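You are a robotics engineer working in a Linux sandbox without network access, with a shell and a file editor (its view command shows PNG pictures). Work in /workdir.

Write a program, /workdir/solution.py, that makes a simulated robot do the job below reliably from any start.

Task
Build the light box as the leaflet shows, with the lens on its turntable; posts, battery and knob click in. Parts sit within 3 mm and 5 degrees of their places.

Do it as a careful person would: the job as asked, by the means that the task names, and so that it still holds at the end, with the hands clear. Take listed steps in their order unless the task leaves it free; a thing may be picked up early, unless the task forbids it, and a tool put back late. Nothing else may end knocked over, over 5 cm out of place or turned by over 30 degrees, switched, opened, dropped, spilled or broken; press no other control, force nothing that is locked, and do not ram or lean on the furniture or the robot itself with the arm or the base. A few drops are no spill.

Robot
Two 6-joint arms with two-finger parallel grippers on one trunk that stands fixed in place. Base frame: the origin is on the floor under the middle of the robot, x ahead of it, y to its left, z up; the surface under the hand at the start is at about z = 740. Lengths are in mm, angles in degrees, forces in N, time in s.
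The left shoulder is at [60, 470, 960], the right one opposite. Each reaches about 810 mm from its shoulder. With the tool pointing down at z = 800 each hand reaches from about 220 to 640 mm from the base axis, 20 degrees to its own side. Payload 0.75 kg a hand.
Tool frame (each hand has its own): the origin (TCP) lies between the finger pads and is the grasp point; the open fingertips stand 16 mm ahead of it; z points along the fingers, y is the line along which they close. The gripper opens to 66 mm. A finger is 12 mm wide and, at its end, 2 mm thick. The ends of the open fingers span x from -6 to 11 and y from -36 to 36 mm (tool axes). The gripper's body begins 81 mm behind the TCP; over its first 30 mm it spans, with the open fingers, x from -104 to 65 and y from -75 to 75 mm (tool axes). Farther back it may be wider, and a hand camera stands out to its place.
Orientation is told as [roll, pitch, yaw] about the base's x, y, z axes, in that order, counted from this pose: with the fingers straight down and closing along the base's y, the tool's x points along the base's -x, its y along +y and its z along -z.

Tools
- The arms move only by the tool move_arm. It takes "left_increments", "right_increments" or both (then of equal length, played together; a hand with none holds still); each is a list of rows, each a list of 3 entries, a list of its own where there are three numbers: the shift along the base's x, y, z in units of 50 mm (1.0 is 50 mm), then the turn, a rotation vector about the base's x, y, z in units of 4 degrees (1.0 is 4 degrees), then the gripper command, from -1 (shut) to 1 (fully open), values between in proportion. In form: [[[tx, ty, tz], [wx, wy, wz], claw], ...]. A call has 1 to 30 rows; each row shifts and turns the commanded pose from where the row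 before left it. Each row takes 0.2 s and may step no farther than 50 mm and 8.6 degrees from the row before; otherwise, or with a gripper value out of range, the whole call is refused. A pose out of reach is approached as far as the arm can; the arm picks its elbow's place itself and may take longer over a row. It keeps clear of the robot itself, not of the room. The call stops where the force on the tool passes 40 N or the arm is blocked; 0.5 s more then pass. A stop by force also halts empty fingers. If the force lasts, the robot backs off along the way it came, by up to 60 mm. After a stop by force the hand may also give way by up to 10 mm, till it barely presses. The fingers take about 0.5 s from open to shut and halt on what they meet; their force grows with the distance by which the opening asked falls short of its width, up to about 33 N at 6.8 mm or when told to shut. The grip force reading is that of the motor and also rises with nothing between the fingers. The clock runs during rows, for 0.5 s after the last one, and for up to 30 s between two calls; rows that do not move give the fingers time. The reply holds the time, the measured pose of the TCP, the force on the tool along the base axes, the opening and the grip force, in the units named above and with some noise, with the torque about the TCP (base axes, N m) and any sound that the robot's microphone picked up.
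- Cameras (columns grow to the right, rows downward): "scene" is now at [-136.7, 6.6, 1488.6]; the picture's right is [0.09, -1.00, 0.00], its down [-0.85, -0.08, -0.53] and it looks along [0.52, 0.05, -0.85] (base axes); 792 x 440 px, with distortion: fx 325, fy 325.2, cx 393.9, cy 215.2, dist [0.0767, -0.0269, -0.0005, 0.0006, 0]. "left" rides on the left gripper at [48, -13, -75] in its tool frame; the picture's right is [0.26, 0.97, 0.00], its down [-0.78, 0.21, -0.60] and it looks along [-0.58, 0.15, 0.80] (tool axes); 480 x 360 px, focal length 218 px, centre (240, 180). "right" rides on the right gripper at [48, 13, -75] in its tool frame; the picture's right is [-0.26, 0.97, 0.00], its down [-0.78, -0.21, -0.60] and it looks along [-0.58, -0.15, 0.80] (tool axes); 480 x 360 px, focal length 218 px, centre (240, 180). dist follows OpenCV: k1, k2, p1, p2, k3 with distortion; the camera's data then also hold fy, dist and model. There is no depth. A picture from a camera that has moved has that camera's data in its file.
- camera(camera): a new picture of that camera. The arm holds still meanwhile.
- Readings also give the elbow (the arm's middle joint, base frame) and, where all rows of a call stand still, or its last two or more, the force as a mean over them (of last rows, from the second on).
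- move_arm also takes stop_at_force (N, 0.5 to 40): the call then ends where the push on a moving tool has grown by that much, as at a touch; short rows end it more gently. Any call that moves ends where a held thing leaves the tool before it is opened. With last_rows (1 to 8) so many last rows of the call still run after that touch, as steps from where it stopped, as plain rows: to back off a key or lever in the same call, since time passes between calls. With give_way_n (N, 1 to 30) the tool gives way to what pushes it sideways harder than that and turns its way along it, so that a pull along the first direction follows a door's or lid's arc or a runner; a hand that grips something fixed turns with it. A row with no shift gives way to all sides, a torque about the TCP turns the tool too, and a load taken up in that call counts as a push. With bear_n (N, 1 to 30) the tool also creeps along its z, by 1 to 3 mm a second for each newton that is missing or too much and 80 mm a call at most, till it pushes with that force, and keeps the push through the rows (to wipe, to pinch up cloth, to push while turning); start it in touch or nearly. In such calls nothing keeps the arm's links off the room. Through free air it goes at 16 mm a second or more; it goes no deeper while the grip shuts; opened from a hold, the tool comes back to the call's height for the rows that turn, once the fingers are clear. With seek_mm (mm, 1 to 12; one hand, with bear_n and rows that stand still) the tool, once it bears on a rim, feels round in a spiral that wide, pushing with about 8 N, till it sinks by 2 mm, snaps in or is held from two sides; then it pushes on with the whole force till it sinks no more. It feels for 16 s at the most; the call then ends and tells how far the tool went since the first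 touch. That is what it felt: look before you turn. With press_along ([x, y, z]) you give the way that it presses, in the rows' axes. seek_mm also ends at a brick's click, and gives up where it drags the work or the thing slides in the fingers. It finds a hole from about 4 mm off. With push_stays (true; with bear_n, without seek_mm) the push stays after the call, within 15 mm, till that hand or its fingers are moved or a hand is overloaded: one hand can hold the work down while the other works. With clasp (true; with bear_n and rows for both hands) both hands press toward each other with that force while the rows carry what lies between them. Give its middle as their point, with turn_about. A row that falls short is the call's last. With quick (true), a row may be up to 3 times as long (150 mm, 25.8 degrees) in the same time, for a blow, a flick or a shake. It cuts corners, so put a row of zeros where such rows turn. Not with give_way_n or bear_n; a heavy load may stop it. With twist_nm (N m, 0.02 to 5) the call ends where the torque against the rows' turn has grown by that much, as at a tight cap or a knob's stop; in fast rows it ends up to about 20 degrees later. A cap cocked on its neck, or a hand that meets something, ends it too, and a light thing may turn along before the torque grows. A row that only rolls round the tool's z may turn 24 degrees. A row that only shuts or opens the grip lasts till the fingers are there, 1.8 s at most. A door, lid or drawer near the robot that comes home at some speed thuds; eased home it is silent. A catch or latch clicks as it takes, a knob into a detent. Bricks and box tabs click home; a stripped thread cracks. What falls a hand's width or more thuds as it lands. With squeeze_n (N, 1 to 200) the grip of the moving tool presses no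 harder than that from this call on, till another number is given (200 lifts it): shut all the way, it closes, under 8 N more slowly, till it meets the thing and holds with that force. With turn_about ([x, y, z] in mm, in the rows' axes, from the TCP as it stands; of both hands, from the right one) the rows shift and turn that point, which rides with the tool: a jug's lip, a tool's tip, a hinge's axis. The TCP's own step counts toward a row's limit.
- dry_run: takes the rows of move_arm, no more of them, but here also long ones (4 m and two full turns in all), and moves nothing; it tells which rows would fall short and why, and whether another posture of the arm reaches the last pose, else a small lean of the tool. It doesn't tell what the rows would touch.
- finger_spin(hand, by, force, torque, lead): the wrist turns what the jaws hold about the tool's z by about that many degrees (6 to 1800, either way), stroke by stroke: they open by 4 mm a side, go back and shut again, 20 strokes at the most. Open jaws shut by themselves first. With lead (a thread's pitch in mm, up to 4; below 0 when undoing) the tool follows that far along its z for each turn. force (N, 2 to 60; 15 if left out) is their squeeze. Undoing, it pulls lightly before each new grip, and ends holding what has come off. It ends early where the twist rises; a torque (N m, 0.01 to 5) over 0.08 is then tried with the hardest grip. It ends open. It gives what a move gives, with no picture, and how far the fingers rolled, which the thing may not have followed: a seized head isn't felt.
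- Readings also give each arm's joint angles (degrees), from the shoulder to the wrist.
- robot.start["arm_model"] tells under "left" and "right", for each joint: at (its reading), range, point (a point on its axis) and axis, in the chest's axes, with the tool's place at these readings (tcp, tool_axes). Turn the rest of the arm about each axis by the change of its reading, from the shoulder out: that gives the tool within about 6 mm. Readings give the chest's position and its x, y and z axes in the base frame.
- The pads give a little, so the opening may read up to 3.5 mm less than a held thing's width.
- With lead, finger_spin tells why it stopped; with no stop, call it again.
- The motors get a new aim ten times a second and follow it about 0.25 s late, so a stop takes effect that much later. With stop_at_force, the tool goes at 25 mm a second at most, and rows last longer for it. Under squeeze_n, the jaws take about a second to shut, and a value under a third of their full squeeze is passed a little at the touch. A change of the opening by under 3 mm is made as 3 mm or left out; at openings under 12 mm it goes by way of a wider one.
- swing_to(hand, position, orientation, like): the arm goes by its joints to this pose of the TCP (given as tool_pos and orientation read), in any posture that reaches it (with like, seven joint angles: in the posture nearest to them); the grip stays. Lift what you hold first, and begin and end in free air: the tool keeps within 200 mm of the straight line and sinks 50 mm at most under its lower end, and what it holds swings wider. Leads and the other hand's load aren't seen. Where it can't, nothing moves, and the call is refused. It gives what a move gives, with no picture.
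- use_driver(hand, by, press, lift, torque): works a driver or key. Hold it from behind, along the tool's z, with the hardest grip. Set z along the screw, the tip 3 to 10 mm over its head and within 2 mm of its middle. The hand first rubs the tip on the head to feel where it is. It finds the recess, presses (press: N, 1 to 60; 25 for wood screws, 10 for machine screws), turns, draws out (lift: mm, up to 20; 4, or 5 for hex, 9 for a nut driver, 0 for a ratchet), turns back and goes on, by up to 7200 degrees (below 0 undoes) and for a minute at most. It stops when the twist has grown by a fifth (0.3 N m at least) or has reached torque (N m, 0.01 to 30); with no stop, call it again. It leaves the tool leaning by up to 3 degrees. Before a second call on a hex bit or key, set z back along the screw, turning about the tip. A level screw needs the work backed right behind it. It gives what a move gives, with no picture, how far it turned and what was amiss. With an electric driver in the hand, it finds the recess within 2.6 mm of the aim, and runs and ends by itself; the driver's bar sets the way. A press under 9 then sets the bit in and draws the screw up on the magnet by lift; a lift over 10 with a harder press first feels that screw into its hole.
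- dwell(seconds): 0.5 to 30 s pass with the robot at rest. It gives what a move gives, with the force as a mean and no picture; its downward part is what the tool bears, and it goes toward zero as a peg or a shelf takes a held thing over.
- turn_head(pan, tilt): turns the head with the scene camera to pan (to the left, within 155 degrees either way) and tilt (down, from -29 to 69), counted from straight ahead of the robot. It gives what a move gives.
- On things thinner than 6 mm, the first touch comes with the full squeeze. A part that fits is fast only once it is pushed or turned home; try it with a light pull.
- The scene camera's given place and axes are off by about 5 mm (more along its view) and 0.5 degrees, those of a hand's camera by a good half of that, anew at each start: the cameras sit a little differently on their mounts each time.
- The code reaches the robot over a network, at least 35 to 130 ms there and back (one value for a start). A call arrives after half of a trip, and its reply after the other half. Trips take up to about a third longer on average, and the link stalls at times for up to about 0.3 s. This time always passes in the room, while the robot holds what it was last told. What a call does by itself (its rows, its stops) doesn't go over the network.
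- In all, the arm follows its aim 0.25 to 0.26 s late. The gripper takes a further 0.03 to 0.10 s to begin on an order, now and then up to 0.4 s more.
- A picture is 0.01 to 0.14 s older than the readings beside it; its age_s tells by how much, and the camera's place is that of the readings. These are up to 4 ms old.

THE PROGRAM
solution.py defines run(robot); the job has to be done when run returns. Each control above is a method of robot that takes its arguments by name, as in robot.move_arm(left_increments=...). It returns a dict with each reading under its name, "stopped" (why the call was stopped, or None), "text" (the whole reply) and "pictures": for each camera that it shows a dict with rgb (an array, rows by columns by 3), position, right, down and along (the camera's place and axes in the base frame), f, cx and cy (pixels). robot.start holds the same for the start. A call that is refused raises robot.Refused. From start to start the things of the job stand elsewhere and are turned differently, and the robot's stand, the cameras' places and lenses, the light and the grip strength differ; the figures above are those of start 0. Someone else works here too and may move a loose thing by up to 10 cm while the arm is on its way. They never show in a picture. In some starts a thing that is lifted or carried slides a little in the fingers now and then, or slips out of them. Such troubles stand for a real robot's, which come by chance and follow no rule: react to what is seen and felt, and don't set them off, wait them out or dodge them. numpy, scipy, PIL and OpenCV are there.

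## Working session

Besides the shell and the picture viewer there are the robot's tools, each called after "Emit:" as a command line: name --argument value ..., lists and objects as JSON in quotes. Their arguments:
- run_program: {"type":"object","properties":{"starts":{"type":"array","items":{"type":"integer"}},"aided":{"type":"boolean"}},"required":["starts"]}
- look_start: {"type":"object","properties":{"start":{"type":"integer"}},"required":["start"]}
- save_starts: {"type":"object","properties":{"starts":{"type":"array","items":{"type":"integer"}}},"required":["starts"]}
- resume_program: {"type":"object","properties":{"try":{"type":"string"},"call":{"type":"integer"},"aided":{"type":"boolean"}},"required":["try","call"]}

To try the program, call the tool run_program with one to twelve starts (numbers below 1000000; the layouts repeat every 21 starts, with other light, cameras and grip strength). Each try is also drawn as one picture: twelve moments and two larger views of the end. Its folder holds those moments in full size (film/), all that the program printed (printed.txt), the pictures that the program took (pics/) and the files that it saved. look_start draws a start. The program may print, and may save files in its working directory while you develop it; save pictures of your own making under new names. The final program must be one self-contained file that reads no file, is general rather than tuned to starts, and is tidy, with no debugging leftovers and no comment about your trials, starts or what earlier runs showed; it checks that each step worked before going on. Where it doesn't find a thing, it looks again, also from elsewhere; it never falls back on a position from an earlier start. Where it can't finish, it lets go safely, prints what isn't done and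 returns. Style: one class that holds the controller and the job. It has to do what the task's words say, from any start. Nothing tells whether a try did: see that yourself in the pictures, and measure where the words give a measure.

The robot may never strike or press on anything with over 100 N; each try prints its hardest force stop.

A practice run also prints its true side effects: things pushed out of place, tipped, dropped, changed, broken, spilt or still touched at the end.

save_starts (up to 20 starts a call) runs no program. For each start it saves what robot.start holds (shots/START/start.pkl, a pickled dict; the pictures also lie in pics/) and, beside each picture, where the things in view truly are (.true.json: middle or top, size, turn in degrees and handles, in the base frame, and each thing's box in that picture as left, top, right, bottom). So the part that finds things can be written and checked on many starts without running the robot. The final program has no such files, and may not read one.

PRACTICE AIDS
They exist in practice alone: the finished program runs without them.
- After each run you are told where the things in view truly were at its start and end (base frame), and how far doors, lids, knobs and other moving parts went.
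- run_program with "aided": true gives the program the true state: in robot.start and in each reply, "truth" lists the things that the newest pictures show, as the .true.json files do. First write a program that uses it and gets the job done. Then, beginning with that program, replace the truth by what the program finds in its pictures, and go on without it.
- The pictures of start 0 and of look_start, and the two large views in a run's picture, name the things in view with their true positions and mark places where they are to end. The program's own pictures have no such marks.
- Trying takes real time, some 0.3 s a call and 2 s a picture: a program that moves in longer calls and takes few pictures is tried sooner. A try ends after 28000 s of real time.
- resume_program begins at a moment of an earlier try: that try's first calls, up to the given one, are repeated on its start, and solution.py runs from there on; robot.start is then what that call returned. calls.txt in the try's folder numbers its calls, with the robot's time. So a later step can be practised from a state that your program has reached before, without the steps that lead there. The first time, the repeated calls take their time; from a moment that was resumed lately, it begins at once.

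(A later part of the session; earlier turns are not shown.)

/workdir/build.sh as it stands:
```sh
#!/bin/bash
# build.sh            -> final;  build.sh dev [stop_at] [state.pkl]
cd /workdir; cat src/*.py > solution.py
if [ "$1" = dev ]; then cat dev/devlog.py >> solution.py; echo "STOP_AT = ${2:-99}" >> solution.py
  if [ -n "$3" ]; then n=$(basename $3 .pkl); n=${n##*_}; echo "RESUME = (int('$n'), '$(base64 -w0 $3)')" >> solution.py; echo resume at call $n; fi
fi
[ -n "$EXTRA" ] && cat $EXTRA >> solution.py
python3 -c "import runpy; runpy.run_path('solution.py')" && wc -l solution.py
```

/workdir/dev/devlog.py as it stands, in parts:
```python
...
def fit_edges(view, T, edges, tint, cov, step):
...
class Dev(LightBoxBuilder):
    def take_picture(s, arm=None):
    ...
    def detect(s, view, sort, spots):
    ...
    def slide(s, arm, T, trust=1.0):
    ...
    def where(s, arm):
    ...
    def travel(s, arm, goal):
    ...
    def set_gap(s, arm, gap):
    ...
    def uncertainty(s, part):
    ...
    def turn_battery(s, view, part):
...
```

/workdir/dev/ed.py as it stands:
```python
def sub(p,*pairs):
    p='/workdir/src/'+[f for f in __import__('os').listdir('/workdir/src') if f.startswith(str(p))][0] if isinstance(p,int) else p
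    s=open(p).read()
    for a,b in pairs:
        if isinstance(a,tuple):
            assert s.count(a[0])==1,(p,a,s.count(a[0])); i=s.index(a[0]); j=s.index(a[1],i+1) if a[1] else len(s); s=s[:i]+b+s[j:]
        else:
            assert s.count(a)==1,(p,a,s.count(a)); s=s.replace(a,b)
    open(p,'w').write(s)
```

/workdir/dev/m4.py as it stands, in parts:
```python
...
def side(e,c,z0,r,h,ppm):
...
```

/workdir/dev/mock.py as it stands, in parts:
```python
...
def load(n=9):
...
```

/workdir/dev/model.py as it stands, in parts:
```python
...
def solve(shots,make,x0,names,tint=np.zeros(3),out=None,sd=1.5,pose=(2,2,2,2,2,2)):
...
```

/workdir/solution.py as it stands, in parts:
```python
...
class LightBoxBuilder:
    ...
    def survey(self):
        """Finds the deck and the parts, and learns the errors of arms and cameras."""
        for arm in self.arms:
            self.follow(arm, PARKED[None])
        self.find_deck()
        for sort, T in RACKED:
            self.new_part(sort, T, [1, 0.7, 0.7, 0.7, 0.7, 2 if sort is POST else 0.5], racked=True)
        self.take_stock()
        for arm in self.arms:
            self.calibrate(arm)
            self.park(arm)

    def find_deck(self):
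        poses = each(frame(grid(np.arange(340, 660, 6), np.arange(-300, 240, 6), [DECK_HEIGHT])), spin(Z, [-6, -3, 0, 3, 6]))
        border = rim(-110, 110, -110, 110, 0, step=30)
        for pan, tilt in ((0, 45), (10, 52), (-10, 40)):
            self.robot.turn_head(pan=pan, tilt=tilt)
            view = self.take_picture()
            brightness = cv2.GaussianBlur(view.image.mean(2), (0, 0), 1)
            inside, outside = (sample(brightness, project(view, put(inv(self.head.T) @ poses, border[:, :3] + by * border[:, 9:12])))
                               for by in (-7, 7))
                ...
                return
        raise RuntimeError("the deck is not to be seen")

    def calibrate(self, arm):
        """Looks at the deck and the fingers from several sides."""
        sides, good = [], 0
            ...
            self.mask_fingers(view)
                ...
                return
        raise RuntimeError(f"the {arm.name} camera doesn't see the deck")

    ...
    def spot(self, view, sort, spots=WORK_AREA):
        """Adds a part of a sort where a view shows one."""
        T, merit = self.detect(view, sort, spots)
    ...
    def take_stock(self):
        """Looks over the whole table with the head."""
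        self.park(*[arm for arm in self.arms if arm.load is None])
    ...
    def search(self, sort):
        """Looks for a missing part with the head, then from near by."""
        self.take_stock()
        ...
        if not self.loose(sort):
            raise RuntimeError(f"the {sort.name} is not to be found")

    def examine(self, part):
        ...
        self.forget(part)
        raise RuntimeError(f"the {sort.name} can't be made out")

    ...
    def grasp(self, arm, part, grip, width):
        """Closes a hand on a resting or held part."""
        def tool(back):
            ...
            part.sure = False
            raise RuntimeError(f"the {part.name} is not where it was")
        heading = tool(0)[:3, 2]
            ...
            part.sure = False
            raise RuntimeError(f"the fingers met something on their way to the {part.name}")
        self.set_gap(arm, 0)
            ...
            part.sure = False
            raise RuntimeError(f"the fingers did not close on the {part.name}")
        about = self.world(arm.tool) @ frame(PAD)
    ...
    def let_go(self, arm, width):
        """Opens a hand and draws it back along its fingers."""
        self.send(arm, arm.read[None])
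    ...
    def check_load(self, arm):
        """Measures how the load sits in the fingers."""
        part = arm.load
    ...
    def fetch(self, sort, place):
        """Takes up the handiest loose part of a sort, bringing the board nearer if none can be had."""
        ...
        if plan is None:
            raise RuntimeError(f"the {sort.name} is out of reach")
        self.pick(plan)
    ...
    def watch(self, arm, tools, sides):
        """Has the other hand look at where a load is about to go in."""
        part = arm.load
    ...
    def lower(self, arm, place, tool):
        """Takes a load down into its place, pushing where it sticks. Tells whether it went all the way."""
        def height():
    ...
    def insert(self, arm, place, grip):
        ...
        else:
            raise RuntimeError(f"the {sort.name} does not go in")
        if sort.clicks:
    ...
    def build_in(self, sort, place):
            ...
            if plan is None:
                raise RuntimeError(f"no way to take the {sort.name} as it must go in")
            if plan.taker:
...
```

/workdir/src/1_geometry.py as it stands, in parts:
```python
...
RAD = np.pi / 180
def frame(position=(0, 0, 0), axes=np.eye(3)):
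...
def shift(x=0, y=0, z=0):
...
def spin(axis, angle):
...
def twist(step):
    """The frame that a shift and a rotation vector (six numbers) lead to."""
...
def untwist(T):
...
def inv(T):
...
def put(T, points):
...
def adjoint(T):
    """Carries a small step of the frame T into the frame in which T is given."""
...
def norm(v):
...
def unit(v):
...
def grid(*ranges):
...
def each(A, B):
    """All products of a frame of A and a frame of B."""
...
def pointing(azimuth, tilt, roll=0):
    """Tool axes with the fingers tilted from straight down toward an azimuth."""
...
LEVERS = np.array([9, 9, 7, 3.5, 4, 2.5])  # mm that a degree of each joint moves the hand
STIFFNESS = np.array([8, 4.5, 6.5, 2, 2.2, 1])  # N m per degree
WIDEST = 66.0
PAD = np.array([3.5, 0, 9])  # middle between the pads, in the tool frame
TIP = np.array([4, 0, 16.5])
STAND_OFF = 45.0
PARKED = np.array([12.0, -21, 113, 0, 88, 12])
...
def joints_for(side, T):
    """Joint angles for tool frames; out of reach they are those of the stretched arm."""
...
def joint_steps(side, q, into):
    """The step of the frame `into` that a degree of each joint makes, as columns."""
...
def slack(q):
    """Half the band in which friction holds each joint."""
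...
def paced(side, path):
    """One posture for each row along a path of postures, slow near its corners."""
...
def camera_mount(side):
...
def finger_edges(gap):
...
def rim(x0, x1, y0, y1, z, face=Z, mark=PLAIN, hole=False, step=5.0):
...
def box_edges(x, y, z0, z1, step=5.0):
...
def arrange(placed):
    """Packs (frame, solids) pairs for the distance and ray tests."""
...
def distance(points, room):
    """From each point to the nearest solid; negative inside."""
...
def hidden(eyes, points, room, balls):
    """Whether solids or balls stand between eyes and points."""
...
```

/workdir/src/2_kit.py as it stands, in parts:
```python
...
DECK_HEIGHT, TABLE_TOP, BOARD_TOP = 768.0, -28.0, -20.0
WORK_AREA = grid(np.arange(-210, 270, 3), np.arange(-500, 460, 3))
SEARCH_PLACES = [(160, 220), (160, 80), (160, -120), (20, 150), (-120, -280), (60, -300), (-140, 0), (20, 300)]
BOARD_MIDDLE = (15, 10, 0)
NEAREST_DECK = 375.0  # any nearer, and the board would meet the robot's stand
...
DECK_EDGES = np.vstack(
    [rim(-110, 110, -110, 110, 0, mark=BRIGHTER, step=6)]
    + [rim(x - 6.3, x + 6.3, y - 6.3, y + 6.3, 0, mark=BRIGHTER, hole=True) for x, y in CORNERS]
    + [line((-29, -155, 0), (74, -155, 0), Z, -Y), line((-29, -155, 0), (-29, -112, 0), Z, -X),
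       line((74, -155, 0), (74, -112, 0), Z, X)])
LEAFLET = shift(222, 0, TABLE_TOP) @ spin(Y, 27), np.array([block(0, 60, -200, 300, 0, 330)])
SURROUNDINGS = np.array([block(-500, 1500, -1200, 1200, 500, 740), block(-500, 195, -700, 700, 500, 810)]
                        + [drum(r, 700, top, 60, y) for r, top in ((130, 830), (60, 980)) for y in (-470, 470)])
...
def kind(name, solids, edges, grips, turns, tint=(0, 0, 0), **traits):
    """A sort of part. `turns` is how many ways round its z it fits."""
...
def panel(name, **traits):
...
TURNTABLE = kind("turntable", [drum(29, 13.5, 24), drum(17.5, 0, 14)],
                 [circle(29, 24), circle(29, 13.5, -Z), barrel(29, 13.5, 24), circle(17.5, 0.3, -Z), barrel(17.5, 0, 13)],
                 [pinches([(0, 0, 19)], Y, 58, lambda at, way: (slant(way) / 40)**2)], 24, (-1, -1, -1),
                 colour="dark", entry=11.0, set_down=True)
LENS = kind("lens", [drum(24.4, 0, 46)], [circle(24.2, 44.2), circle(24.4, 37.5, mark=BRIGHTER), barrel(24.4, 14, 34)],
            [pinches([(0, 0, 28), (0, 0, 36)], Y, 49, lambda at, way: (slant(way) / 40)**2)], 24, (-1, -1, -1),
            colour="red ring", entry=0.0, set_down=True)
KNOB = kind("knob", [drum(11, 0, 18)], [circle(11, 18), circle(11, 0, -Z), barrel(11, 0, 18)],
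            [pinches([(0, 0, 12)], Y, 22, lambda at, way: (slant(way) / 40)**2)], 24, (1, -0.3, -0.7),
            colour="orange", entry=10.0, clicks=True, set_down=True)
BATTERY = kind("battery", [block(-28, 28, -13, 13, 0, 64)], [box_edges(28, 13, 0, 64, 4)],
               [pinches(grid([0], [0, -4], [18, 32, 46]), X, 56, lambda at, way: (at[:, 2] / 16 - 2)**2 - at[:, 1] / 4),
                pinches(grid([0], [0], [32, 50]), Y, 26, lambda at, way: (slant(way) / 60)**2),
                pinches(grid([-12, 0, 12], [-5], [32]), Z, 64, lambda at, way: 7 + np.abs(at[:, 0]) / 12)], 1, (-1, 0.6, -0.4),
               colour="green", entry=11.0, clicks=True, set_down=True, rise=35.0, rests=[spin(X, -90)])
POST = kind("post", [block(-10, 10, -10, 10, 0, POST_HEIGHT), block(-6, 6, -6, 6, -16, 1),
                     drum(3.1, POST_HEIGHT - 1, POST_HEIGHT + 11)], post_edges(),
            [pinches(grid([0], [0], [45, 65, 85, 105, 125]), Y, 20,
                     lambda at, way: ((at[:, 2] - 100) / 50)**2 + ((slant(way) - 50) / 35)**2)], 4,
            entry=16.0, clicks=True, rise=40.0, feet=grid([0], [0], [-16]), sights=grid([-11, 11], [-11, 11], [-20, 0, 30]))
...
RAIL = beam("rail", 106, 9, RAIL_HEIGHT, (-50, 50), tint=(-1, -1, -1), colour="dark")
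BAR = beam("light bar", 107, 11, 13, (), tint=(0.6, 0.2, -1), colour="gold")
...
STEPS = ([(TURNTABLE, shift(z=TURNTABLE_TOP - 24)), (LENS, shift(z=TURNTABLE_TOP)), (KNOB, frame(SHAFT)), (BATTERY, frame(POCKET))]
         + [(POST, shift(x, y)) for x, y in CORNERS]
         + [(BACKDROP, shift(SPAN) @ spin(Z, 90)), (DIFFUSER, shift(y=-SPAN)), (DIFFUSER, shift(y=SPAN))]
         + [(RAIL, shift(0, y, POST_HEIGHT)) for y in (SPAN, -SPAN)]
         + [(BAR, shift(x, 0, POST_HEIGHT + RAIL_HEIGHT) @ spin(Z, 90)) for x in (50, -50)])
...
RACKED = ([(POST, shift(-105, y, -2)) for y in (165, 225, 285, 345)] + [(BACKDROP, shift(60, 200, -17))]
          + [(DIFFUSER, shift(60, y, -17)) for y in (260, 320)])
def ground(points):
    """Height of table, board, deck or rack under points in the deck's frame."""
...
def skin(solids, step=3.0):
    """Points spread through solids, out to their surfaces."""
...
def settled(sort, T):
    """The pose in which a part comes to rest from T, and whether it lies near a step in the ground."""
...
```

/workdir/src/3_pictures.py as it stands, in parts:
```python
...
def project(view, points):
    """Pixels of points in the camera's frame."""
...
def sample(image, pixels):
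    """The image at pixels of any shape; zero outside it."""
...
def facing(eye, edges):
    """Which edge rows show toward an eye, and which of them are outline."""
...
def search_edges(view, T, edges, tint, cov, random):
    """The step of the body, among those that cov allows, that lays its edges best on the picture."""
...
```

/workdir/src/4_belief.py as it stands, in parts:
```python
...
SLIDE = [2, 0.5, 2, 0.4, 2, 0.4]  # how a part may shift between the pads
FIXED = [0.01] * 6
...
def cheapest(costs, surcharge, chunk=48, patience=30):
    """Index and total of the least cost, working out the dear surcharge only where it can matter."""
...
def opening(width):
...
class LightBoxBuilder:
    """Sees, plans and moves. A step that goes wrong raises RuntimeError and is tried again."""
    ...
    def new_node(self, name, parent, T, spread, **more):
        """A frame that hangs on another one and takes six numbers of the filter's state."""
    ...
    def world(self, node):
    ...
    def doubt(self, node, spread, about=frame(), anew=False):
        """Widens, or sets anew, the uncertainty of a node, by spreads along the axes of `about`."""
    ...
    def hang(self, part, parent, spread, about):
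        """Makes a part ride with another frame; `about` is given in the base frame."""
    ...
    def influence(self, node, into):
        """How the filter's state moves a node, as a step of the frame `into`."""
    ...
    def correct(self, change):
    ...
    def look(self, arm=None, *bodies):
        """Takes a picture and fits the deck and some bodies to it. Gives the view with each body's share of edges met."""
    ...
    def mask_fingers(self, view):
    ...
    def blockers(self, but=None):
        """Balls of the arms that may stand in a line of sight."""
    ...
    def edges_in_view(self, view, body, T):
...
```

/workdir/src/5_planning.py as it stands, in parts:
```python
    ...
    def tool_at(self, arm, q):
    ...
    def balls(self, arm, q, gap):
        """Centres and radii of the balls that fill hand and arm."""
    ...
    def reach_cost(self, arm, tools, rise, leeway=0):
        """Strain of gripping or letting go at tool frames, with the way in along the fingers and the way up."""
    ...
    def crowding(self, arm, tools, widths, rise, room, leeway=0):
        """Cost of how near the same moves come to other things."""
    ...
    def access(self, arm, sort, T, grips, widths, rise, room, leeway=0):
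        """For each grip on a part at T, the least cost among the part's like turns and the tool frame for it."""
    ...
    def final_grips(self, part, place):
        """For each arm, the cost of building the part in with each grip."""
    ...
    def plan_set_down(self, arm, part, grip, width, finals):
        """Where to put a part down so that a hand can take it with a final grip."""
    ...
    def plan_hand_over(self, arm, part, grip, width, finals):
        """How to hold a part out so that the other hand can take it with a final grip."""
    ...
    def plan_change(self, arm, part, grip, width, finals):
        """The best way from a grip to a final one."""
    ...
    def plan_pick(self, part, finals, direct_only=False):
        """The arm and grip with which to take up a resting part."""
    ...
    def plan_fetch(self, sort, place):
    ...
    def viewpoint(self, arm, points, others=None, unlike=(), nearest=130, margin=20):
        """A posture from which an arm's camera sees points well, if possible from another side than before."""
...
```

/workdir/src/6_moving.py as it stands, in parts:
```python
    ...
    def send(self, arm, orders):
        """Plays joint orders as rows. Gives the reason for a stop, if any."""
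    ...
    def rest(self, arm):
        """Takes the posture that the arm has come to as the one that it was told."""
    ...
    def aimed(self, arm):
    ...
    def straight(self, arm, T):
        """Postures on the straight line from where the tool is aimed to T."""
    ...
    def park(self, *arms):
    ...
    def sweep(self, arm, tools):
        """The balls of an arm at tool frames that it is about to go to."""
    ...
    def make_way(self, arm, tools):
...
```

```bash
cd /workdir/dev; cat > /tmp/e1.py <<'E'
import sys; sys.path.insert(0,'/workdir/dev')
from ed import sub
sub(1,("from scipy.optimize import linprog","from scipy.optimize import linprog, lsq_linear"))
sub(2,("NEAREST_DECK = 375.0  # any nearer, and the board would meet the robot's stand\n",
"NEAREST_DECK = 378.0  # any nearer, and the board would meet the robot's stand\nHANDY_DECK = 440.0  # here both arms reach all round the deck with bent elbows\n"),
("play=2.0, nearest=120,","play=2.0, shove=12, nearest=120,"),
("feet=grid([-87, 87], [0], [0]), play=1.3, **traits)","feet=grid([-87, 87], [0], [0]), play=1.3, shove=6, **traits)"),
("[box_edges(28, 13, 0, 64, 4)]","[box_edges(27.1, 12.4, 0.9, 63.1, 4)]"),
('''    """A sort of part. `turns` is how many ways round its z it fits."""''',
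'''    """A sort of part. It fits in `turns` ways round its z, goes into its place over the last `entry` mm, if its `feet`
    are within `play`, bears a `shove` where it sticks, and lies about in one of its `rests`."""'''))
sub(4,
("SLIDE = [2, 0.5, 2, 0.4, 2, 0.4]  # how a part may shift between the pads\n",
 "SLIDE = np.array([1.5, 0.4, 1.5, 0.4, 1.5, 0.4])  # how a part may shift between the pads\nKNOCK = np.array([6, 6, 0.01, 0.01, 0.01, 2])  # how a thing may shift on its support\n"),
("        self.table = None\n        self.parts = []\n        self.clicks = 0\n",
 "        self.table = None\n        self.parts = []\n        self.clicked = False\n        for sort, T in RACKED:\n            self.new_part(sort, T, [1, 0.7, 0.7, 0.7, 0.7, 2 if sort is POST else 0.5]).sure = True\n"),
("def new_part(self, sort, T, spread, racked=False):","def new_part(self, sort, T, spread):"),
("place=None, sure=racked, racked=racked)","place=None, sure=False)"),
(("    def edges_in_view","    def turn_battery"),
'''    def edges_in_view(self, view, body, T):
        edges = body.edges[facing(inv(T)[:3, 3], body.edges)[0]]
        points = put(T, edges[:, :3])
        edges = edges[(points[:, 2] > 15) & (sample(view.free, project(view, points)) > 0.99)]
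        if body.solids is not None:
            eye = self.world(view.camera)
            room = self.room(body, (eye @ T, body.solids))
            edges = edges[~hidden(eye[:3, 3], put(eye @ T, edges[:, :3]), room, self.blockers(view.arm))]
        return edges

    def match(self, view, body, T, cov):
        """The step, within cov, that lays a body at T on its edges in a view, and how many of them it meets."""
        edges = self.edges_in_view(view, body, T)
        if len(edges) >= 12:
            step = search_edges(view, T, edges, body.tint, cov, self.random)
            edges = self.edges_in_view(view, body, T @ twist(step))
        if len(edges) >= 12:
            step, after, met = fit_edges(view, T, edges, body.tint, cov, step)
            if step @ np.linalg.solve(cov, step) < 45:
                return Record(step=step, cov=after, met=met, count=met * len(edges))
        return Record(met=0.0, count=0)

    def mishap(self, body):
        """The covariance of a shift that a body may have suffered unnoticed."""
        if body.solids is None:
            return None
        if body.parent in (None, self.deck):
            carry = adjoint(frame(axes=body.T[:3, :3].T)) * KNOCK
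        else:
            carry = adjoint(inv(body.T) @ frame(PAD)) * SLIDE * 5
        return carry @ carry.T

    def fit(self, view, body, least=0.45):
        """Corrects the state by a body's edges in a view, if enough of them are met. Gives their share, or 0."""
        def seen():
            return inv(self.world(view.camera)) @ self.world(body)

        T, there = seen(), self.world(body)
        A = self.influence(body, there) - self.influence(view.camera, there)
        cov = A @ self.cov @ A.T + 1e-6 * np.eye(6)
        match, mishap = self.match(view, body, T, cov), self.mishap(body)
        if match.met < 0.88 and mishap is not None and not getattr(body, "fast", False):
            bold = self.match(view, body, T, cov + mishap)
            if bold.met > max(match.met + 0.1, 0.6) and bold.count > max(match.count + 4, 25):
                self.cov[body.at, body.at] += mishap
                match, cov = bold, cov + mishap
        if match.met < least:
            return 0.0
        gain = np.linalg.solve(cov, A @ self.cov).T
        for _ in range(3):
            self.correct(gain @ untwist(inv(seen()) @ T @ twist(match.step)))
        self.cov -= gain @ (cov - match.cov) @ gain.T
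        self.cov = (self.cov + self.cov.T) / 2
        return match.met

'''),
("        if body.parent in (None, self.deck):","        if body.parent is None or body.parent is self.deck:"),
("        if body.solids is None:\n            return None\n        if body.parent is","        if body.parent is"),
('''        match, mishap = self.match(view, body, T, cov), self.mishap(body)
        if match.met < 0.88 and mishap is not None and not getattr(body, "fast", False):
''','''        match = self.match(view, body, T, cov)
        if match.met < 0.88 and not body.fast:
            mishap = self.mishap(body)
'''),
("arm=None, solids=None, tint=np.zeros(3))","arm=None, solids=None, tint=np.zeros(3), fast=False)"),
("DRIFT, edges=finger_edges(WIDEST))","DRIFT, edges=finger_edges(WIDEST), fast=True)"),
("for k in range(8, 17))","for k in range(17, 28))"),
)
sub(5,
(("    def room(","    def solve"),
'''    def room(self, but=None, *more):
        placed = [(self.world(body), body.solids) for body in self.parts + [self.deck] if body is not but]
        leaflet = [] if self.table is None else [(self.table @ LEAFLET[0], LEAFLET[1])]
        return arrange(placed + leaflet + [(frame(), SURROUNDINGS), *more])

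'''),
('''        """Where to put a part down so that a hand can take it with a final grip."""''',
 '''        """Where to put a part down so that a hand can take it with a final grip, or else with any."""'''),
('''        poses, costs, plans = poses[open_][keep], costs[keep], []
''','''        poses, costs = poses[open_][keep], costs[keep]
        plans = [Record(cost=cost + 25, pose=pose, taker=None) for cost, pose in zip(costs[:1], poses)]
'''),
('''        plan = self.plan_set_down(arm, part, grip, width, finals) if part.kind.set_down else None
        return plan or self.plan_hand_over(arm, part, grip, width, finals)
''','''        plans = [self.plan_set_down(arm, part, grip, width, finals)] if part.kind.set_down else []
        if not any(plan and plan.cost < 25 for plan in plans):
            plans.append(self.plan_hand_over(arm, part, grip, width, finals))
        return best_of(plans)
'''),
('''                if len(plans) > 3:
                    break
        return min(plans, key=lambda plan: plan.cost, default=None)
''','''                if sum(plan.cost < 25 for plan in plans) > 3 or len(plans) > 7:
                    break
        return best_of(plans)
'''),
(("    def plan_fetch","    def viewpoint"),
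'''    def plan_fetch(self, sort, place):
        parts = self.loose(sort)
        parts = [part for part in parts if norm((part.T - place)[:2, 3]) < 25] or parts
        finals = self.final_grips(parts[0], place)
        plan = best_of(self.plan_pick(part, finals, direct_only=True) for part in parts)
        return plan if plan and plan.cost < 9 else best_of([plan] + [self.plan_pick(part, finals) for part in parts[:2]])

    def plan_board(self, steps):
        """Where the deck should stand for the parts of some steps to be had and built in."""
        deck, plans = self.deck.T, []
        x, y = self.table[:2, 3]
        for goal in [(min(x, HANDY_DECK), y), (NEAREST_DECK + 25, y), (NEAREST_DECK, y), (NEAREST_DECK, y + 35)]:
            if any(plan.cost < 9 * len(steps) for plan in plans):
                break
            self.deck.T = frame(np.r_[goal, deck[2, 3]], deck[:3, :3])
            fetches = [self.plan_fetch(sort, place) for sort, place in steps]
            plans.append(Record(goal=np.array(goal), cost=len(plans) + sum(fetch.cost if fetch else 100 for fetch in fetches)))
        self.deck.T = deck
        return best_of(plans).goal

    def plan_stroke(self, tools, costs, width, way, room):
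        """The arm and the one of some tool frames with which to start along a way."""
        plans = []
        for arm in self.arms:
            totals = costs + self.reach_cost(arm, tools, 20) + self.reach_cost(arm, frame(way) @ tools, 20)
            totals += norm((self.solve(arm, tools) - HANDY_POSTURE) * [0, 0, 0, 1, 0, 1]) / 150
            best, cost = cheapest(totals, lambda k: self.crowding(arm, tools[k], np.full(len(k), width), 20, room))
            plans += [] if best is None else [Record(cost=cost, arm=arm, tool=tools[best])]
        return best_of(plans)

    def plan_touch(self, point, gap, way, wish):
        """How to bring the fingertips to a point and on along a way, the fingers pointing about as wished."""
        choices = grid(np.arange(-90, 91, 15), np.arange(0, 46, 7.5), [-90, -45, 0, 45, 90])
        tools = frame(point) @ pointing(*choices.T) @ frame(-TIP)
        plan = self.plan_stroke(tools, 10 * norm(tools[:, :3, 2] - wish)**2, gap, way, self.room())
        if plan is None:
            raise RuntimeError("no hand can push there")
        return plan

'''),
("(self.solve(arm, tools) - [40, 10, 70, 0, 70, 0])","(self.solve(arm, tools) - HANDY_POSTURE)"),
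("        return min(plans, key=lambda plan: plan.cost, default=None)\n\n    def plan_hand_over","        return best_of(plans)\n\n    def plan_hand_over"),
)
sub(5,("(self.solve(arm, tools) - HANDY_POSTURE) * [0, 0, 0, 1, 0, 1]) / 150\n        open_","self.solve(arm, tools)[..., 3::2]) / 150\n        open_"),
("norm((self.solve(arm, tools) - HANDY_POSTURE) * [0, 0, 0, 1, 0, 1]) / 150","norm(self.solve(arm, tools)[..., 3::2]) / 150"))
sub(4,("def apart(",'''def best_of(plans):
    return min((plan for plan in plans if plan), key=lambda plan: plan.cost, default=None)


def apart('''))
sub(6,
('''            self.clicks += "click" in str(reply.get("sound") or "")
''','''            self.clicked |= any(word in str(reply.get("heard")) for word in ("snap", "click"))
'''),
(("    def follow(","        arm.aim = aims[-1]"),
'''    def give(self, arm, q, force):
        """How far the joints yield while the fingers exert a force."""
        pad = frame(put(self.tool_at(arm, q), [PAD])[0])
        return force @ joint_steps(arm.side, q, pad)[:3] / RAD / 1000 / STIFFNESS

    def follow(self, arm, postures, trust=1.0, force=None):
        """Moves through postures, leading each joint by its slack. `trust` is the share of the miss at the end
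        that is laid to the arm's own errors and not to chance or to a touch."""
        aims = np.vstack([arm.aim, paced(arm.side, np.vstack([arm.aim, postures - arm.offset]))])
        steps, lead, orders = np.diff(aims, axis=0), np.clip(arm.order - arm.aim, -slack(arm.aim), slack(arm.aim)), []
        for aim, step in zip(aims, np.vstack([steps[:1], steps])):
            lead = np.where(np.abs(step * LEVERS) > 0.08, np.sign(step) * slack(aim), lead)
            orders.append(aim + lead + (0 if force is None else self.give(arm, aim + arm.offset, force)))
'''),
(("    def settle(","    def set_gap"),
'''    def creep(self, arm, T, heading, points, trust):
        """Goes on toward T without turning shoulder or elbow back, which would make them jump.
        The wrist rather leans a little to keep points of the tool on their lines."""
        here, goal = arm.aim + arm.offset, self.straight(arm, T)[-1]
        J = joint_steps(arm.side, goal, frame(put(T, points).mean(0)))
        onward = np.linalg.solve(J, np.r_[heading, 0, 0, 0]) * [0, 1, 1, 0, 0, 0]
        J = np.vstack([J[:3] - 0.7 * np.outer(heading, heading) @ J[:3], 1.5 * J[3:]])
        bounds = np.where(onward > 0, here, -np.inf), np.where(onward < 0, here, np.inf)
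        self.follow(arm, lsq_linear(J, J @ goal, bounds, "bvls").x[None], trust)

    def settle(self, arm, T, heading, points, within):
        """Creeps up to T along a heading, again till points of the tool lie within a distance of their lines."""
        for _ in range(4):
            self.creep(arm, T, heading, points, 0.6)
            if norm(np.cross(put(self.world(arm.tool), points) - put(T, points), heading)).max() < within:
                return

    def bear_down(self, arm, T, force):
        """Pushes straight down, the tool being at T. Gives the reason for a stop, if any."""
        q = self.solve(arm, T)
        give = self.give(arm, q, -force * Z)
        stopped = self.send(arm, [q - arm.offset + give + np.clip(12 * give, -slack(q), slack(q))] * 3)
        arm.aim = arm.read
        return stopped

    def ease(self, arm):
        """Stops pushing and stays."""
        self.send(arm, arm.read[None])
        self.rest(arm)

'''))
E
python3 /tmp/e1.py
cat > ../src/7_job.py <<'E'
    # ------------------------------------------------------------ finding

    def survey(self):
        """Finds the deck and the parts, and learns the errors of arms and cameras."""
        for arm in self.arms:
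            self.follow(arm, PARKED[None])
        self.find_deck()
        self.table = self.deck.T
        self.take_stock()
        for arm in self.arms:
            self.park(self.other(arm))
            self.calibrate(arm)

    def find_deck(self):
        """Finds the bright square of the deck with the head, wherever it stands."""
        poses = each(frame(grid(np.arange(320, 660, 6), np.arange(-300, 240, 6), [DECK_HEIGHT])), spin(Z, np.arange(-9, 10, 3)))
        border = rim(-110, 110, -110, 110, 0, step=30)
        before, cov = self.deck.T, self.cov.copy()
        for pan, tilt in ((0, 45), (10, 52), (-10, 40)):
            self.robot.turn_head(pan=pan, tilt=tilt)
            view = self.take_picture()
            brightness = cv2.GaussianBlur(view.image.mean(2), (0, 0), 1)
            inside, outside = (sample(brightness, project(view, put(inv(self.world(self.head)) @ poses, border[:, :3] + by * border[:, 9:12])))
                               for by in (-7, 7))
            self.deck.T = poses[(np.clip(inside - outside, -20, 14) + inside / 25).mean(1).argmax()]
            self.doubt(self.deck, [8, 8, 1.5, 0.05, 0.05, 2], anew=True)
            if self.fit(view, self.deck, 0.6):
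                return
        self.deck.T, self.cov = before, cov
        raise RuntimeError("the deck is not to be seen")

    def calibrate(self, arm):
        """Looks at the deck and the fingers from several sides."""
        sides, good = [], 0
        for nearest in (230, 200, 170, 170, 200, 230):
            spot = self.viewpoint(arm, put(self.deck.T, DECK_EDGES[::6, :3] + Z), unlike=sides, nearest=nearest, margin=50)
            self.travel(arm, spot.q)
            sides.append(spot.along)
            view = self.take_picture(arm)
            self.fit(view, arm.tool)
            self.mask_fingers(view)
            good += self.fit(view, self.deck, 0.6) > 0
            if good == 3:
                return
        raise RuntimeError(f"the {arm.name} camera doesn't see the deck")

    def loose(self, sort):
        return [part for part in self.parts if part.kind is sort and part.place is None]

    def built(self, place):
        return next((part for part in self.parts if part.place is place), None)

    def forget(self, part):
        self.parts = [other for other in self.parts if other is not part]

    def spot(self, view, sort, spots=WORK_AREA):
        """Adds a part of a sort where a view shows one."""
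        T, merit = self.detect(view, sort, spots) if sort.colour else (None, 0)
        if merit < 0.3:
            return None
        T, uneven = settled(sort, T)
        part = self.new_part(sort, T, FIXED)
        self.doubt_rest(part, 4, 8, uneven)
        return part

    def doubt_rest(self, part, far, turn, uneven):
        tilt = 7 if uneven else 0.3
        about = inv(part.T) @ frame(put(part.T, [part.kind.middle])[0])
        lean = tilt * min(1, 40 / part.solids[0, 3:5].max())
        self.doubt(part, [far, far, 3 if uneven else 0.4, lean, lean, turn if len(part.kind.turns) < 9 else 0.1], about, anew=True)

    def take_stock(self):
        """Looks over the whole table with the head."""
        self.park(*[arm for arm in self.arms if arm.load is None])
        view = self.look()
        for sort in (LENS, BAR, BATTERY, KNOB, RAIL, TURNTABLE):
            for _ in range(sum(other is sort for other, _ in STEPS) - sum(part.kind is sort for part in self.parts)):
                self.spot(view, sort)

    def inspect(self, points, *bodies, arms=None, sides=None, **wishes):
        """Has a free hand look at points from the best place for it, unlike the sides seen so far. Gives the view, if any."""
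        sides = [] if sides is None else sides
        spot = best_of(self.viewpoint(arm, points, unlike=sides, **wishes) for arm in arms or self.arms if arm.load is None)
        if spot is None:
            return None
        sides.append(spot.along)
        self.travel(spot.arm, spot.q)
        self.set_gap(spot.arm, WIDEST)
        return self.look(spot.arm, *bodies)

    def outline(self, part):
        points = skin(part.solids[:1] + [0, 0, 0, 1.5, 1.5, 0, 0], 12)
        points = put(self.world(part), points[self.random.permutation(len(points))[:60]])
        return points[distance(points, self.room(part)) > -2] + 1.5 * Z

    def search(self, sort):
        """Looks for a missing part with the head, then from near by."""
        self.take_stock()
        for x, y in SEARCH_PLACES:
            if self.loose(sort):
                return
            patch = grid(x + np.arange(-60, 61, 30), y + np.arange(-60, 61, 30), [0])
            patch[:, 2] = ground(patch) + 10
            if view := self.inspect(put(self.deck.T, patch), nearest=170):
                self.spot(view, sort, WORK_AREA[norm(WORK_AREA - [x, y]) < 220])
        if not self.loose(sort):
            raise RuntimeError(f"the {sort.name} is not to be found")

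    def examine(self, part):
        """Measures a loose part from near by, from up to three sides, or gives it up as lost."""
        sort, sides = part.kind, []
        for _ in range(3):
            view = self.inspect(self.outline(part), sides=sides, nearest=110 + part.solids[0, 3:6].max() / 2)
            if view is None:
                break
            if sort.colour:
                was = put(part.T, [sort.middle])[0, :2]
                self.forget(part)
                part = (self.spot(view, sort, was + grid(*[np.arange(-24, 25, 1.5)] * 2))
                        or self.spot(view, sort, was + grid(*[np.arange(-120, 121, 3)] * 2)))
                if part is None:
                    return
            if self.fit(view, part):
                if sort is BATTERY:
                    self.turn_battery(view, part)
                part.sure = bool(self.fit(view, part))
            if part.sure:
                return
        self.forget(part)

    def find(self, sort):
        """Makes sure of the loose parts of a sort."""
        for _ in range(3):
            if not self.loose(sort):
                self.search(sort)
            for part in self.loose(sort):
                if not part.sure:
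                    self.examine(part)
            if self.loose(sort) and all(part.sure for part in self.loose(sort)):
                return
        raise RuntimeError(f"the {sort.name} can't be made out")

    # ------------------------------------------------------------ handling

    def holds(self, arm):
        return arm.gap > max(arm.width - 4.5, 0.6)

    def close_on(self, arm, part, grip, width):
        """Closes a hand on a resting or held part."""
        def tool(back):
            return self.world(part) @ grip @ shift(z=-back)

        if part.parent is self.deck:
            self.make_way(arm, [tool(0), tool(STAND_OFF), shift(z=part.kind.rise) @ tool(0)])
        self.set_gap(arm, opening(width))
        self.travel(arm, self.solve(arm, tool(STAND_OFF)))
        part.sure = False
        if not self.look(arm, part).met[0] and part.parent is self.deck and part.place is None:
            raise RuntimeError(f"the {part.name} is not where it was")
        heading = tool(0)[:3, 2]
        self.slide(arm, tool(32), 0.8)
        self.settle(arm, tool(24), heading, [PAD], (opening(width) - width) / 4)
        if self.slide(arm, tool(0), trust=0) @ heading > 4:
            self.slide(arm, tool(STAND_OFF), trust=0)
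            raise RuntimeError(f"the fingers met something on their way to the {part.name}")
        arm.width = width
        self.set_gap(arm, 0)
        if not self.holds(arm) or arm.gap > width + 2:
            self.let_go(arm)
            raise RuntimeError(f"the fingers did not close on the {part.name}")
        part.sure = True

    def grasp(self, arm, part, grip, width):
        self.close_on(arm, part, grip, width)
        about = self.world(arm.tool) @ frame(PAD)
        seat = untwist(inv(about) @ self.world(part) @ grip @ frame(PAD)) * [1, 0, 1, 0, 1, 0]
        part.parent, part.T = arm.tool, frame(PAD) @ twist(seat) @ frame(-PAD) @ inv(grip)
        self.hang(part, arm.tool, [1.2, 0.3, 1.2, 0.6, 2, 0.6], about)
        arm.load = part

    def let_go(self, arm):
        """Opens a hand and draws it back along its fingers."""
        self.ease(arm)
        self.set_gap(arm, opening(arm.width))
        arm.load = None
        self.slide(arm, self.aimed(arm) @ shift(z=-STAND_OFF))

    def put_down(self, arm, spread):
        part = arm.load
        self.hang(part, self.deck, spread, frame(self.world(part)[:3, 3]))
        self.let_go(arm)

    def check_load(self, arm, *watchers):
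        """Measures how the load sits in the fingers."""
        part = arm.load
        if not self.holds(arm):
            raise RuntimeError(f"the {part.name} has slipped out")
        self.doubt(part, SLIDE, inv(part.T) @ frame(PAD))
        for watcher in watchers or [arm]:
            self.look(watcher, part)

    def pick(self, plan):
        arm, part = plan.arm, plan.part
        part.origin = part.T
        self.grasp(arm, part, plan.grip, plan.width)
        self.slide(arm, shift(z=part.kind.rise) @ self.aimed(arm))
        self.check_load(arm)

    def hand_over(self, arm, plan):
        part = arm.load
        self.travel(arm, self.solve(arm, plan.pose @ inv(part.T)))
        self.check_load(arm)
        self.grasp(plan.taker, part, plan.grip, plan.width)
        self.let_go(arm)
        self.check_load(plan.taker)

    def set_down(self, arm, pose):
        def tool(height):
            return shift(z=height) @ pose @ inv(part.T)

        part = arm.load
        self.make_way(arm, [tool(30), tool(0), tool(0) @ shift(z=-STAND_OFF)])
        self.travel(arm, self.solve(arm, tool(max(30, part.kind.rise))))
        self.check_load(arm)
        self.slide(arm, tool(8))
        self.slide(arm, tool(-1.5), trust=0)
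        self.put_down(arm, [2, 2, 1, 2, 2, 3])
        part.sure = bool(self.look(arm, part).met[0])

    # ------------------------------------------------------------ the work board

    def move_board(self, goal):
        """Slides the loose work board over the table till the deck's middle is at a goal."""
        for _ in range(4):
            way = np.r_[goal - self.deck.T[:2, 3], 0]
            if norm(way) < 15:
                return
            framed = any(part.kind is POST and part.place is not None for part in self.parts)
            if framed and way[0] < 12:
                return
            before = self.deck.T
            (self.push_board if framed else self.draw_board)(way)
            for part in self.parts:
                if part.place is None and part.kind.colour:
                    part.sure = False
                    if put(part.T, part.kind.balls[:, :3])[:, 2].min() < BOARD_TOP + 1:
                        self.forget(part)
            self.take_stock()
            if norm((self.deck.T - before)[:2, 3]) < 3:
                break
        raise RuntimeError("the work board does not slide")

    def shove(self, arm, way, force, free=0):
        """Goes along a way with a force. The board goes along once the hand has gone the free part of it."""
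        start = self.world(arm.tool)
        try:
            self.follow(arm, self.straight(arm, frame(way + free * unit(way)) @ self.aimed(arm)), 0, force)
        finally:
            gone = (self.world(arm.tool) - start)[:3, 3] * [1, 1, 0]
            self.deck.T = frame(max(norm(gone) - free, 0) * unit(gone)) @ self.deck.T
            self.doubt(self.deck, [3, 3, 0.1, 0.02, 0.02, 1.5])

    def draw_board(self, way):
        """Moves the board by the turntable, which sits on its pin."""
        part = self.built(STEPS[0][1])
        tools = each(self.world(part) @ TURNTABLE.turns, TURNTABLE.grips)
        plan = self.plan_stroke(tools, np.resize(TURNTABLE.costs, len(tools)), 58, way, self.room(part))
        if plan is None:
            raise RuntimeError("no hand can draw the work board")
        self.make_way(plan.arm, [plan.tool, frame(way) @ plan.tool])
        self.close_on(plan.arm, part, inv(self.world(part)) @ plan.tool, 58)
        try:
            self.shove(plan.arm, way, 8 * unit(way) - 7 * Z, 1)
        finally:
            self.let_go(plan.arm)
        self.look(plan.arm, part)

    def push_board(self, way):
        """Moves the board away by fingertips at the deck's near side."""
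        middle = put(self.deck.T, [BOARD_MIDDLE])[0]
        point = middle - unit(way) * (BOARD_MIDDLE[0] + 120) / (unit(way) @ self.deck.T[:3, 0]) - 11 * Z
        plan = self.plan_touch(point, 0, way, unit([0.5, 0, -1]))
        self.bring_tips(plan, 0, self.deck)
        self.slide(plan.arm, plan.tool, 0.5)
        self.shove(plan.arm, way, 6 * unit(way), 8)
        self.ease(plan.arm)
        self.slide(plan.arm, shift(-15, 0, 25) @ self.aimed(plan.arm))

    def bring_tips(self, plan, gap, body):
        """Brings the fingertips over the place of a planned touch on a body, and corrects the plan by a look."""
        relative = inv(self.world(body)) @ plan.tool
        self.make_way(plan.arm, [plan.tool, shift(z=30) @ plan.tool])
        self.set_gap(plan.arm, gap)
        self.travel(plan.arm, self.solve(plan.arm, shift(z=20) @ plan.tool))
        self.look(plan.arm, *[body] * (body is not self.deck))
        plan.tool = self.world(body) @ relative
        self.slide(plan.arm, shift(z=12) @ plan.tool, 0.8)

    def arrange_board(self, sort):
        """Brings the board to where a step is within easy reach."""
        goal = np.minimum(self.table[:2, 3], [HANDY_DECK, np.inf])
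        if sort in (KNOB, BATTERY):
            steps = [(sort, place) for sort, place in STEPS[2:4] if not self.built(place)]
            for sort, _ in steps:
                self.find(sort)
            goal = self.plan_board(steps)
        self.move_board(goal)

    # ------------------------------------------------------------ building in

    def watch(self, arm, tools, sides):
        """Has the other hand look at where a load is about to go in."""
        part = arm.load
        under = [other for other in self.parts if other.place is not None and other.kind is part.kind.under]
        self.inspect(put(self.world(part), part.kind.sights), *under, part, arms=[self.other(arm)], sides=sides,
                     others=self.sweep(arm, tools), nearest=part.kind.nearest)

    def lower(self, arm, place, tool):
        """Takes a load down into its place, pushing where it sticks. Tells whether it went all the way."""
        def height():
            return (put(inv(self.deck.T @ place) @ self.world(part), sort.feet) - sort.feet)[:, 2].max()

        part, sort, force = arm.load, arm.load.kind, 0
        for _ in range(24):
            before = height()
            if before < (4 if sort.clicks else 2):
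                return True
            goal = max(before - np.clip(sort.entry - before, 4.5, 40), 0)
            if force:
                self.bear_down(arm, tool(before), force)
            else:
                self.creep(arm, tool(goal), -Z, put(part.T, sort.feet), 0)
                arm.aim = arm.read
            if len(sort.feet) > 1 and before > sort.entry - 6:
                self.check_load(arm, self.other(arm))
            force = 0 if height() < (before - 1.2 if force else goal + 1.8 + (before - goal) / 10) else force + 6
            if force > sort.shove + 6 * (before < sort.entry - 4):
                break
        return False

    def press(self, arm, tool, forces):
        """Pushes down, harder each time, till there is a click."""
        for force in forces:
            if self.clicked or self.bear_down(arm, tool, force) or self.world(arm.tool)[2, 3] < tool[2, 3] - 7:
                break
        self.doubt(self.deck, [0.7, 0.7, 0.01, 0.01, 0.01, 0.2])

    def press_top(self, part):
        """Presses a part home with the fingertips; they stand on both sides of a post's pin."""
        gap, top = (10 if part.kind is POST else 0), 2 * part.kind.middle
        plan = self.plan_touch(put(self.world(part), [top])[0] + 14 * Z, gap, -14 * Z, -Z)
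        plan.tool = shift(z=-14) @ plan.tool
        self.bring_tips(plan, gap, part)
        self.settle(plan.arm, shift(z=6) @ plan.tool, -Z, [TIP], 1.2)
        self.creep(plan.arm, plan.tool, -Z, [TIP], 0)
        self.press(plan.arm, plan.tool, (14, 26, 34, 40, 48))
        self.ease(plan.arm)
        self.slide(plan.arm, shift(z=30) @ self.aimed(plan.arm))

    def insert(self, arm, place, grip):
        part, sort, watcher = arm.load, arm.load.kind, self.other(arm)
        turn = min(sort.turns, key=lambda turn: norm(untwist(inv(self.deck.T @ place @ turn @ inv(part.T)) @ grip)))

        def tool(height):
            return shift(z=height) @ self.deck.T @ place @ turn @ inv(part.T)

        hover = sort.entry + 14
        tools = [tool(hover), tool(hover / 2), tool(0), tool(0) @ shift(z=-STAND_OFF)]
        self.make_way(arm, tools)
        self.travel(arm, self.solve(arm, tool(hover)))
        self.check_load(arm)
        self.clicked, sides = False, [unit(self.world(part)[:3, 3] - self.world(arm.camera)[:3, 3])]
        for attempt in range(8):
            for views in range(3):
                if self.uncertainty(part) > sort.play / 3 or views == attempt % 2 == 0:
                    self.watch(arm, tools, sides)
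            self.slide(arm, tool(sort.entry + 9), 0.8)
            self.look(watcher, part)
            self.settle(arm, tool(sort.entry + 3.5), -Z, put(part.T, sort.feet), sort.play / 2)
            if self.lower(arm, place, tool):
                break
            self.ease(arm)
            self.slide(arm, tool(hover), 0.5)
            self.doubt(self.deck, [0.7, 0.7, 0.01, 0.01, 0.01, 0.15])
            self.check_load(arm, arm, watcher)
        else:
            raise RuntimeError(f"the {sort.name} does not go in")
        if sort.clicks:
            self.press(arm, tool(1), (14, 22, 29))
        else:
            self.creep(arm, tool(-1.5), -Z, put(part.T, sort.feet), 0)
        self.put_down(arm, [1.5, 1.5, 1.5, 1, 1, 1.5])
        if part.T[2, 3] < place[2, 3] - 2:
            part.T = place @ turn

    def miss(self, part, place):
        """How far a part lies from a place: on the level, upward, and turned. And the place's like turn for it."""
        sort = part.kind
        errors = untwist(frame(-sort.middle) @ inv(place @ sort.turns) @ part.T @ frame(sort.middle))
        best = norm(errors[:, 3:]).argmin()
        error = errors[best]
        return np.array([norm(error[:2]), error[2], norm(error[3:5] if len(sort.turns) > 9 else error[3:])]), place @ sort.turns[best]

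    def measure(self, part):
        """Fits a part from where the hands stand, else from a better place."""
        part.sure = any([self.look(arm, part).met[0] for arm in self.arms])
        if not part.sure and (view := self.inspect(self.outline(part), part, nearest=part.kind.nearest)):
            part.sure = bool(view.met[0])

    def confirm(self, part, place):
        """Books a part that was let go as built in, if it is; one that has not clicked yet is pressed home first."""
        self.measure(part)
        if part.kind.clicks and not self.clicked and part.sure and (self.miss(part, place)[0] < [3, 7, 6]).all():
            self.press_top(part)
            self.doubt(part, [0.3, 0.3, 1.5, 0.3, 0.3, 0.3])
            self.measure(part)
        miss, exact = self.miss(part, place)
        if part.kind.clicks and (self.clicked or part.sure and (miss < [2, 0.8, 3]).all()):
            part.T, part.fast = exact, True
            self.doubt(part, [0.2, 0.2, 0.2, 0.1, 0.1, 0.3], anew=True)
        elif part.kind.clicks or not part.sure or (miss > [2.4, 2.2, 4]).any():
            raise RuntimeError(f"the {part.name} is not home")
        part.place = place

    def build_in(self, sort, place):
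        """One step of the leaflet."""
        for _ in range(5):
            arm = next((arm for arm in self.arms if arm.load), None)
            if arm is None:
                self.find(sort)
                plan = self.plan_fetch(sort, place)
                if plan is None:
                    raise RuntimeError(f"the {sort.name} is out of reach")
                self.pick(plan)
                arm = plan.arm
            part, grip = arm.load, inv(arm.load.T)
            cost, tool = self.access(arm, sort, self.deck.T @ place, grip[None], arm.width, sort.entry + 14,
                                     self.room(part), leeway=2)
            if cost[0] < 12:
                self.insert(arm, place, tool[0])
                return self.confirm(part, place)
            plan = self.plan_change(arm, part, grip, arm.width, self.final_grips(part, place))
            if plan is None:
                break
            if plan.taker:
                self.hand_over(arm, plan)
            else:
                self.set_down(arm, plan.pose)
        raise RuntimeError(f"no way to take the {sort.name} as it must go in")

    def step(self, sort, place):
        if not any(arm.load for arm in self.arms) and sort is not TURNTABLE and sort is not LENS:
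            self.arrange_board(sort)
        self.build_in(sort, place)

    def recover(self):
        """After trouble: finds out what the hands still hold, and gets empty ones clear."""
        for arm in self.arms:
            self.rest(arm)
            part = arm.load
            if part and part.parent is arm.tool and not self.holds(arm):
                self.hang(part, self.deck, FIXED, frame())
                part.T, part.sure, arm.load = part.origin, False, None
                self.doubt(part, [3, 3, 3, 2, 2, 4], anew=True)
            elif part and part.parent is not arm.tool:
                self.let_go(arm)

    def persist(self, action, *arguments, tries=5):
        """Tries an action till it works. Tells whether it did."""
        for attempt in range(tries):
            try:
                if attempt:
                    self.recover()
                action(*arguments)
                return True
            except (RuntimeError, self.robot.Refused) as trouble:
                print(f"Trouble: {trouble}.")
        return False

    def review(self):
        """Looks over the finished work and strikes off what has come out of place."""
        for part in self.parts:
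            if part.place is not None and not part.fast:
                self.doubt(part, [1, 1, 1, 0.5, 0.5, 0.5])
        sides = []
        for _ in range(2):
            loose = [part for part in self.parts if part.place is not None and not part.fast]
            self.inspect(put(self.deck.T, grid([-95, 0, 95], [-85, 0, 85], [80, 170])), *loose, sides=sides, nearest=240)
        for part in loose:
            if (self.miss(part, part.place)[0] > [3, 3, 5]).any():
                part.place = None

    def empty_hands(self):
        self.recover()
        for arm in self.arms:
            if arm.load:
                self.set_down(arm, self.deck.T @ arm.load.origin)

    def build(self):
        if self.persist(self.survey, tries=2):
            for _ in range(2):
                if not all(self.built(place) or self.persist(self.step, sort, place) for sort, place in STEPS):
                    break
                self.persist(self.review, tries=2)
                if all(self.built(place) for _, place in STEPS):
                    break
            self.persist(self.empty_hands, tries=2)
            self.persist(self.move_board, self.table[:2, 3], tries=3)
            self.persist(self.park, *self.arms, tries=2)
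        undone = [sort.name for sort, place in STEPS if not self.built(place)]
        print("Not done: " + ", ".join(undone) + "." if undone else "The light box is built.")


def run(robot):
    LightBoxBuilder(robot).build()
E
cat > /tmp/e2.py <<'E'
import sys; sys.path.insert(0,'/workdir/dev')
from ed import sub
sub(7,("        if sort in (KNOB, BATTERY):","        if sort is KNOB or sort is BATTERY:"))
sub(5,("Record(q=q[best], cost=cost, along=","Record(arm=arm, q=q[best], cost=cost, along="))
sub(2,("play=2.0, shove=12,","play=2.0, shove=12, under=None,"),
("feet=grid([-87, 87], [0], [0]), play=1.3, shove=6, **traits)","feet=grid([-87, 87], [0], [0]), play=1.3, shove=6, under=POST, **traits)"),
('tint=(-1, -1, -1), colour="dark")\nBAR','tint=(-1, -1, -1), colour="dark", under=POST)\nBAR'),
('colour="gold")','colour="gold", under=RAIL)'),
('BACKDROP = panel("backdrop", tint=(-1, -0.2, 0.6), colour="blue")','BACKDROP = panel("backdrop", tint=(-1, -0.2, 0.6))'),
('colour="red ring", entry=0.0,','colour="red ring", under=TURNTABLE, entry=0.0,'))
sub(3,(', "blue": (-0.35, -0.35)',''))
sub(4,("        if arm:\n            arm.read = joints_for(arm.side, T @ inv(camera_mount(arm.side)))\n        elif self.table is None:\n            self.head.T = T\n",
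"        if arm:\n            arm.read = joints_for(arm.side, T @ inv(camera_mount(arm.side)))\n        else:\n            self.neck.T = T\n"),
('        self.head = self.new_node("scene", None, frame(), [5, 5, 8, 0.6, 0.6, 0.6])','        self.neck = self.new_node("neck", None, frame(), FIXED)\n        self.head = self.new_node("scene", self.neck, frame(), [5, 5, 8, 0.6, 0.6, 0.6])'))
E
python3 /tmp/e2.py; cd ..; ./build.sh
```

```text
1830 solution.py
```

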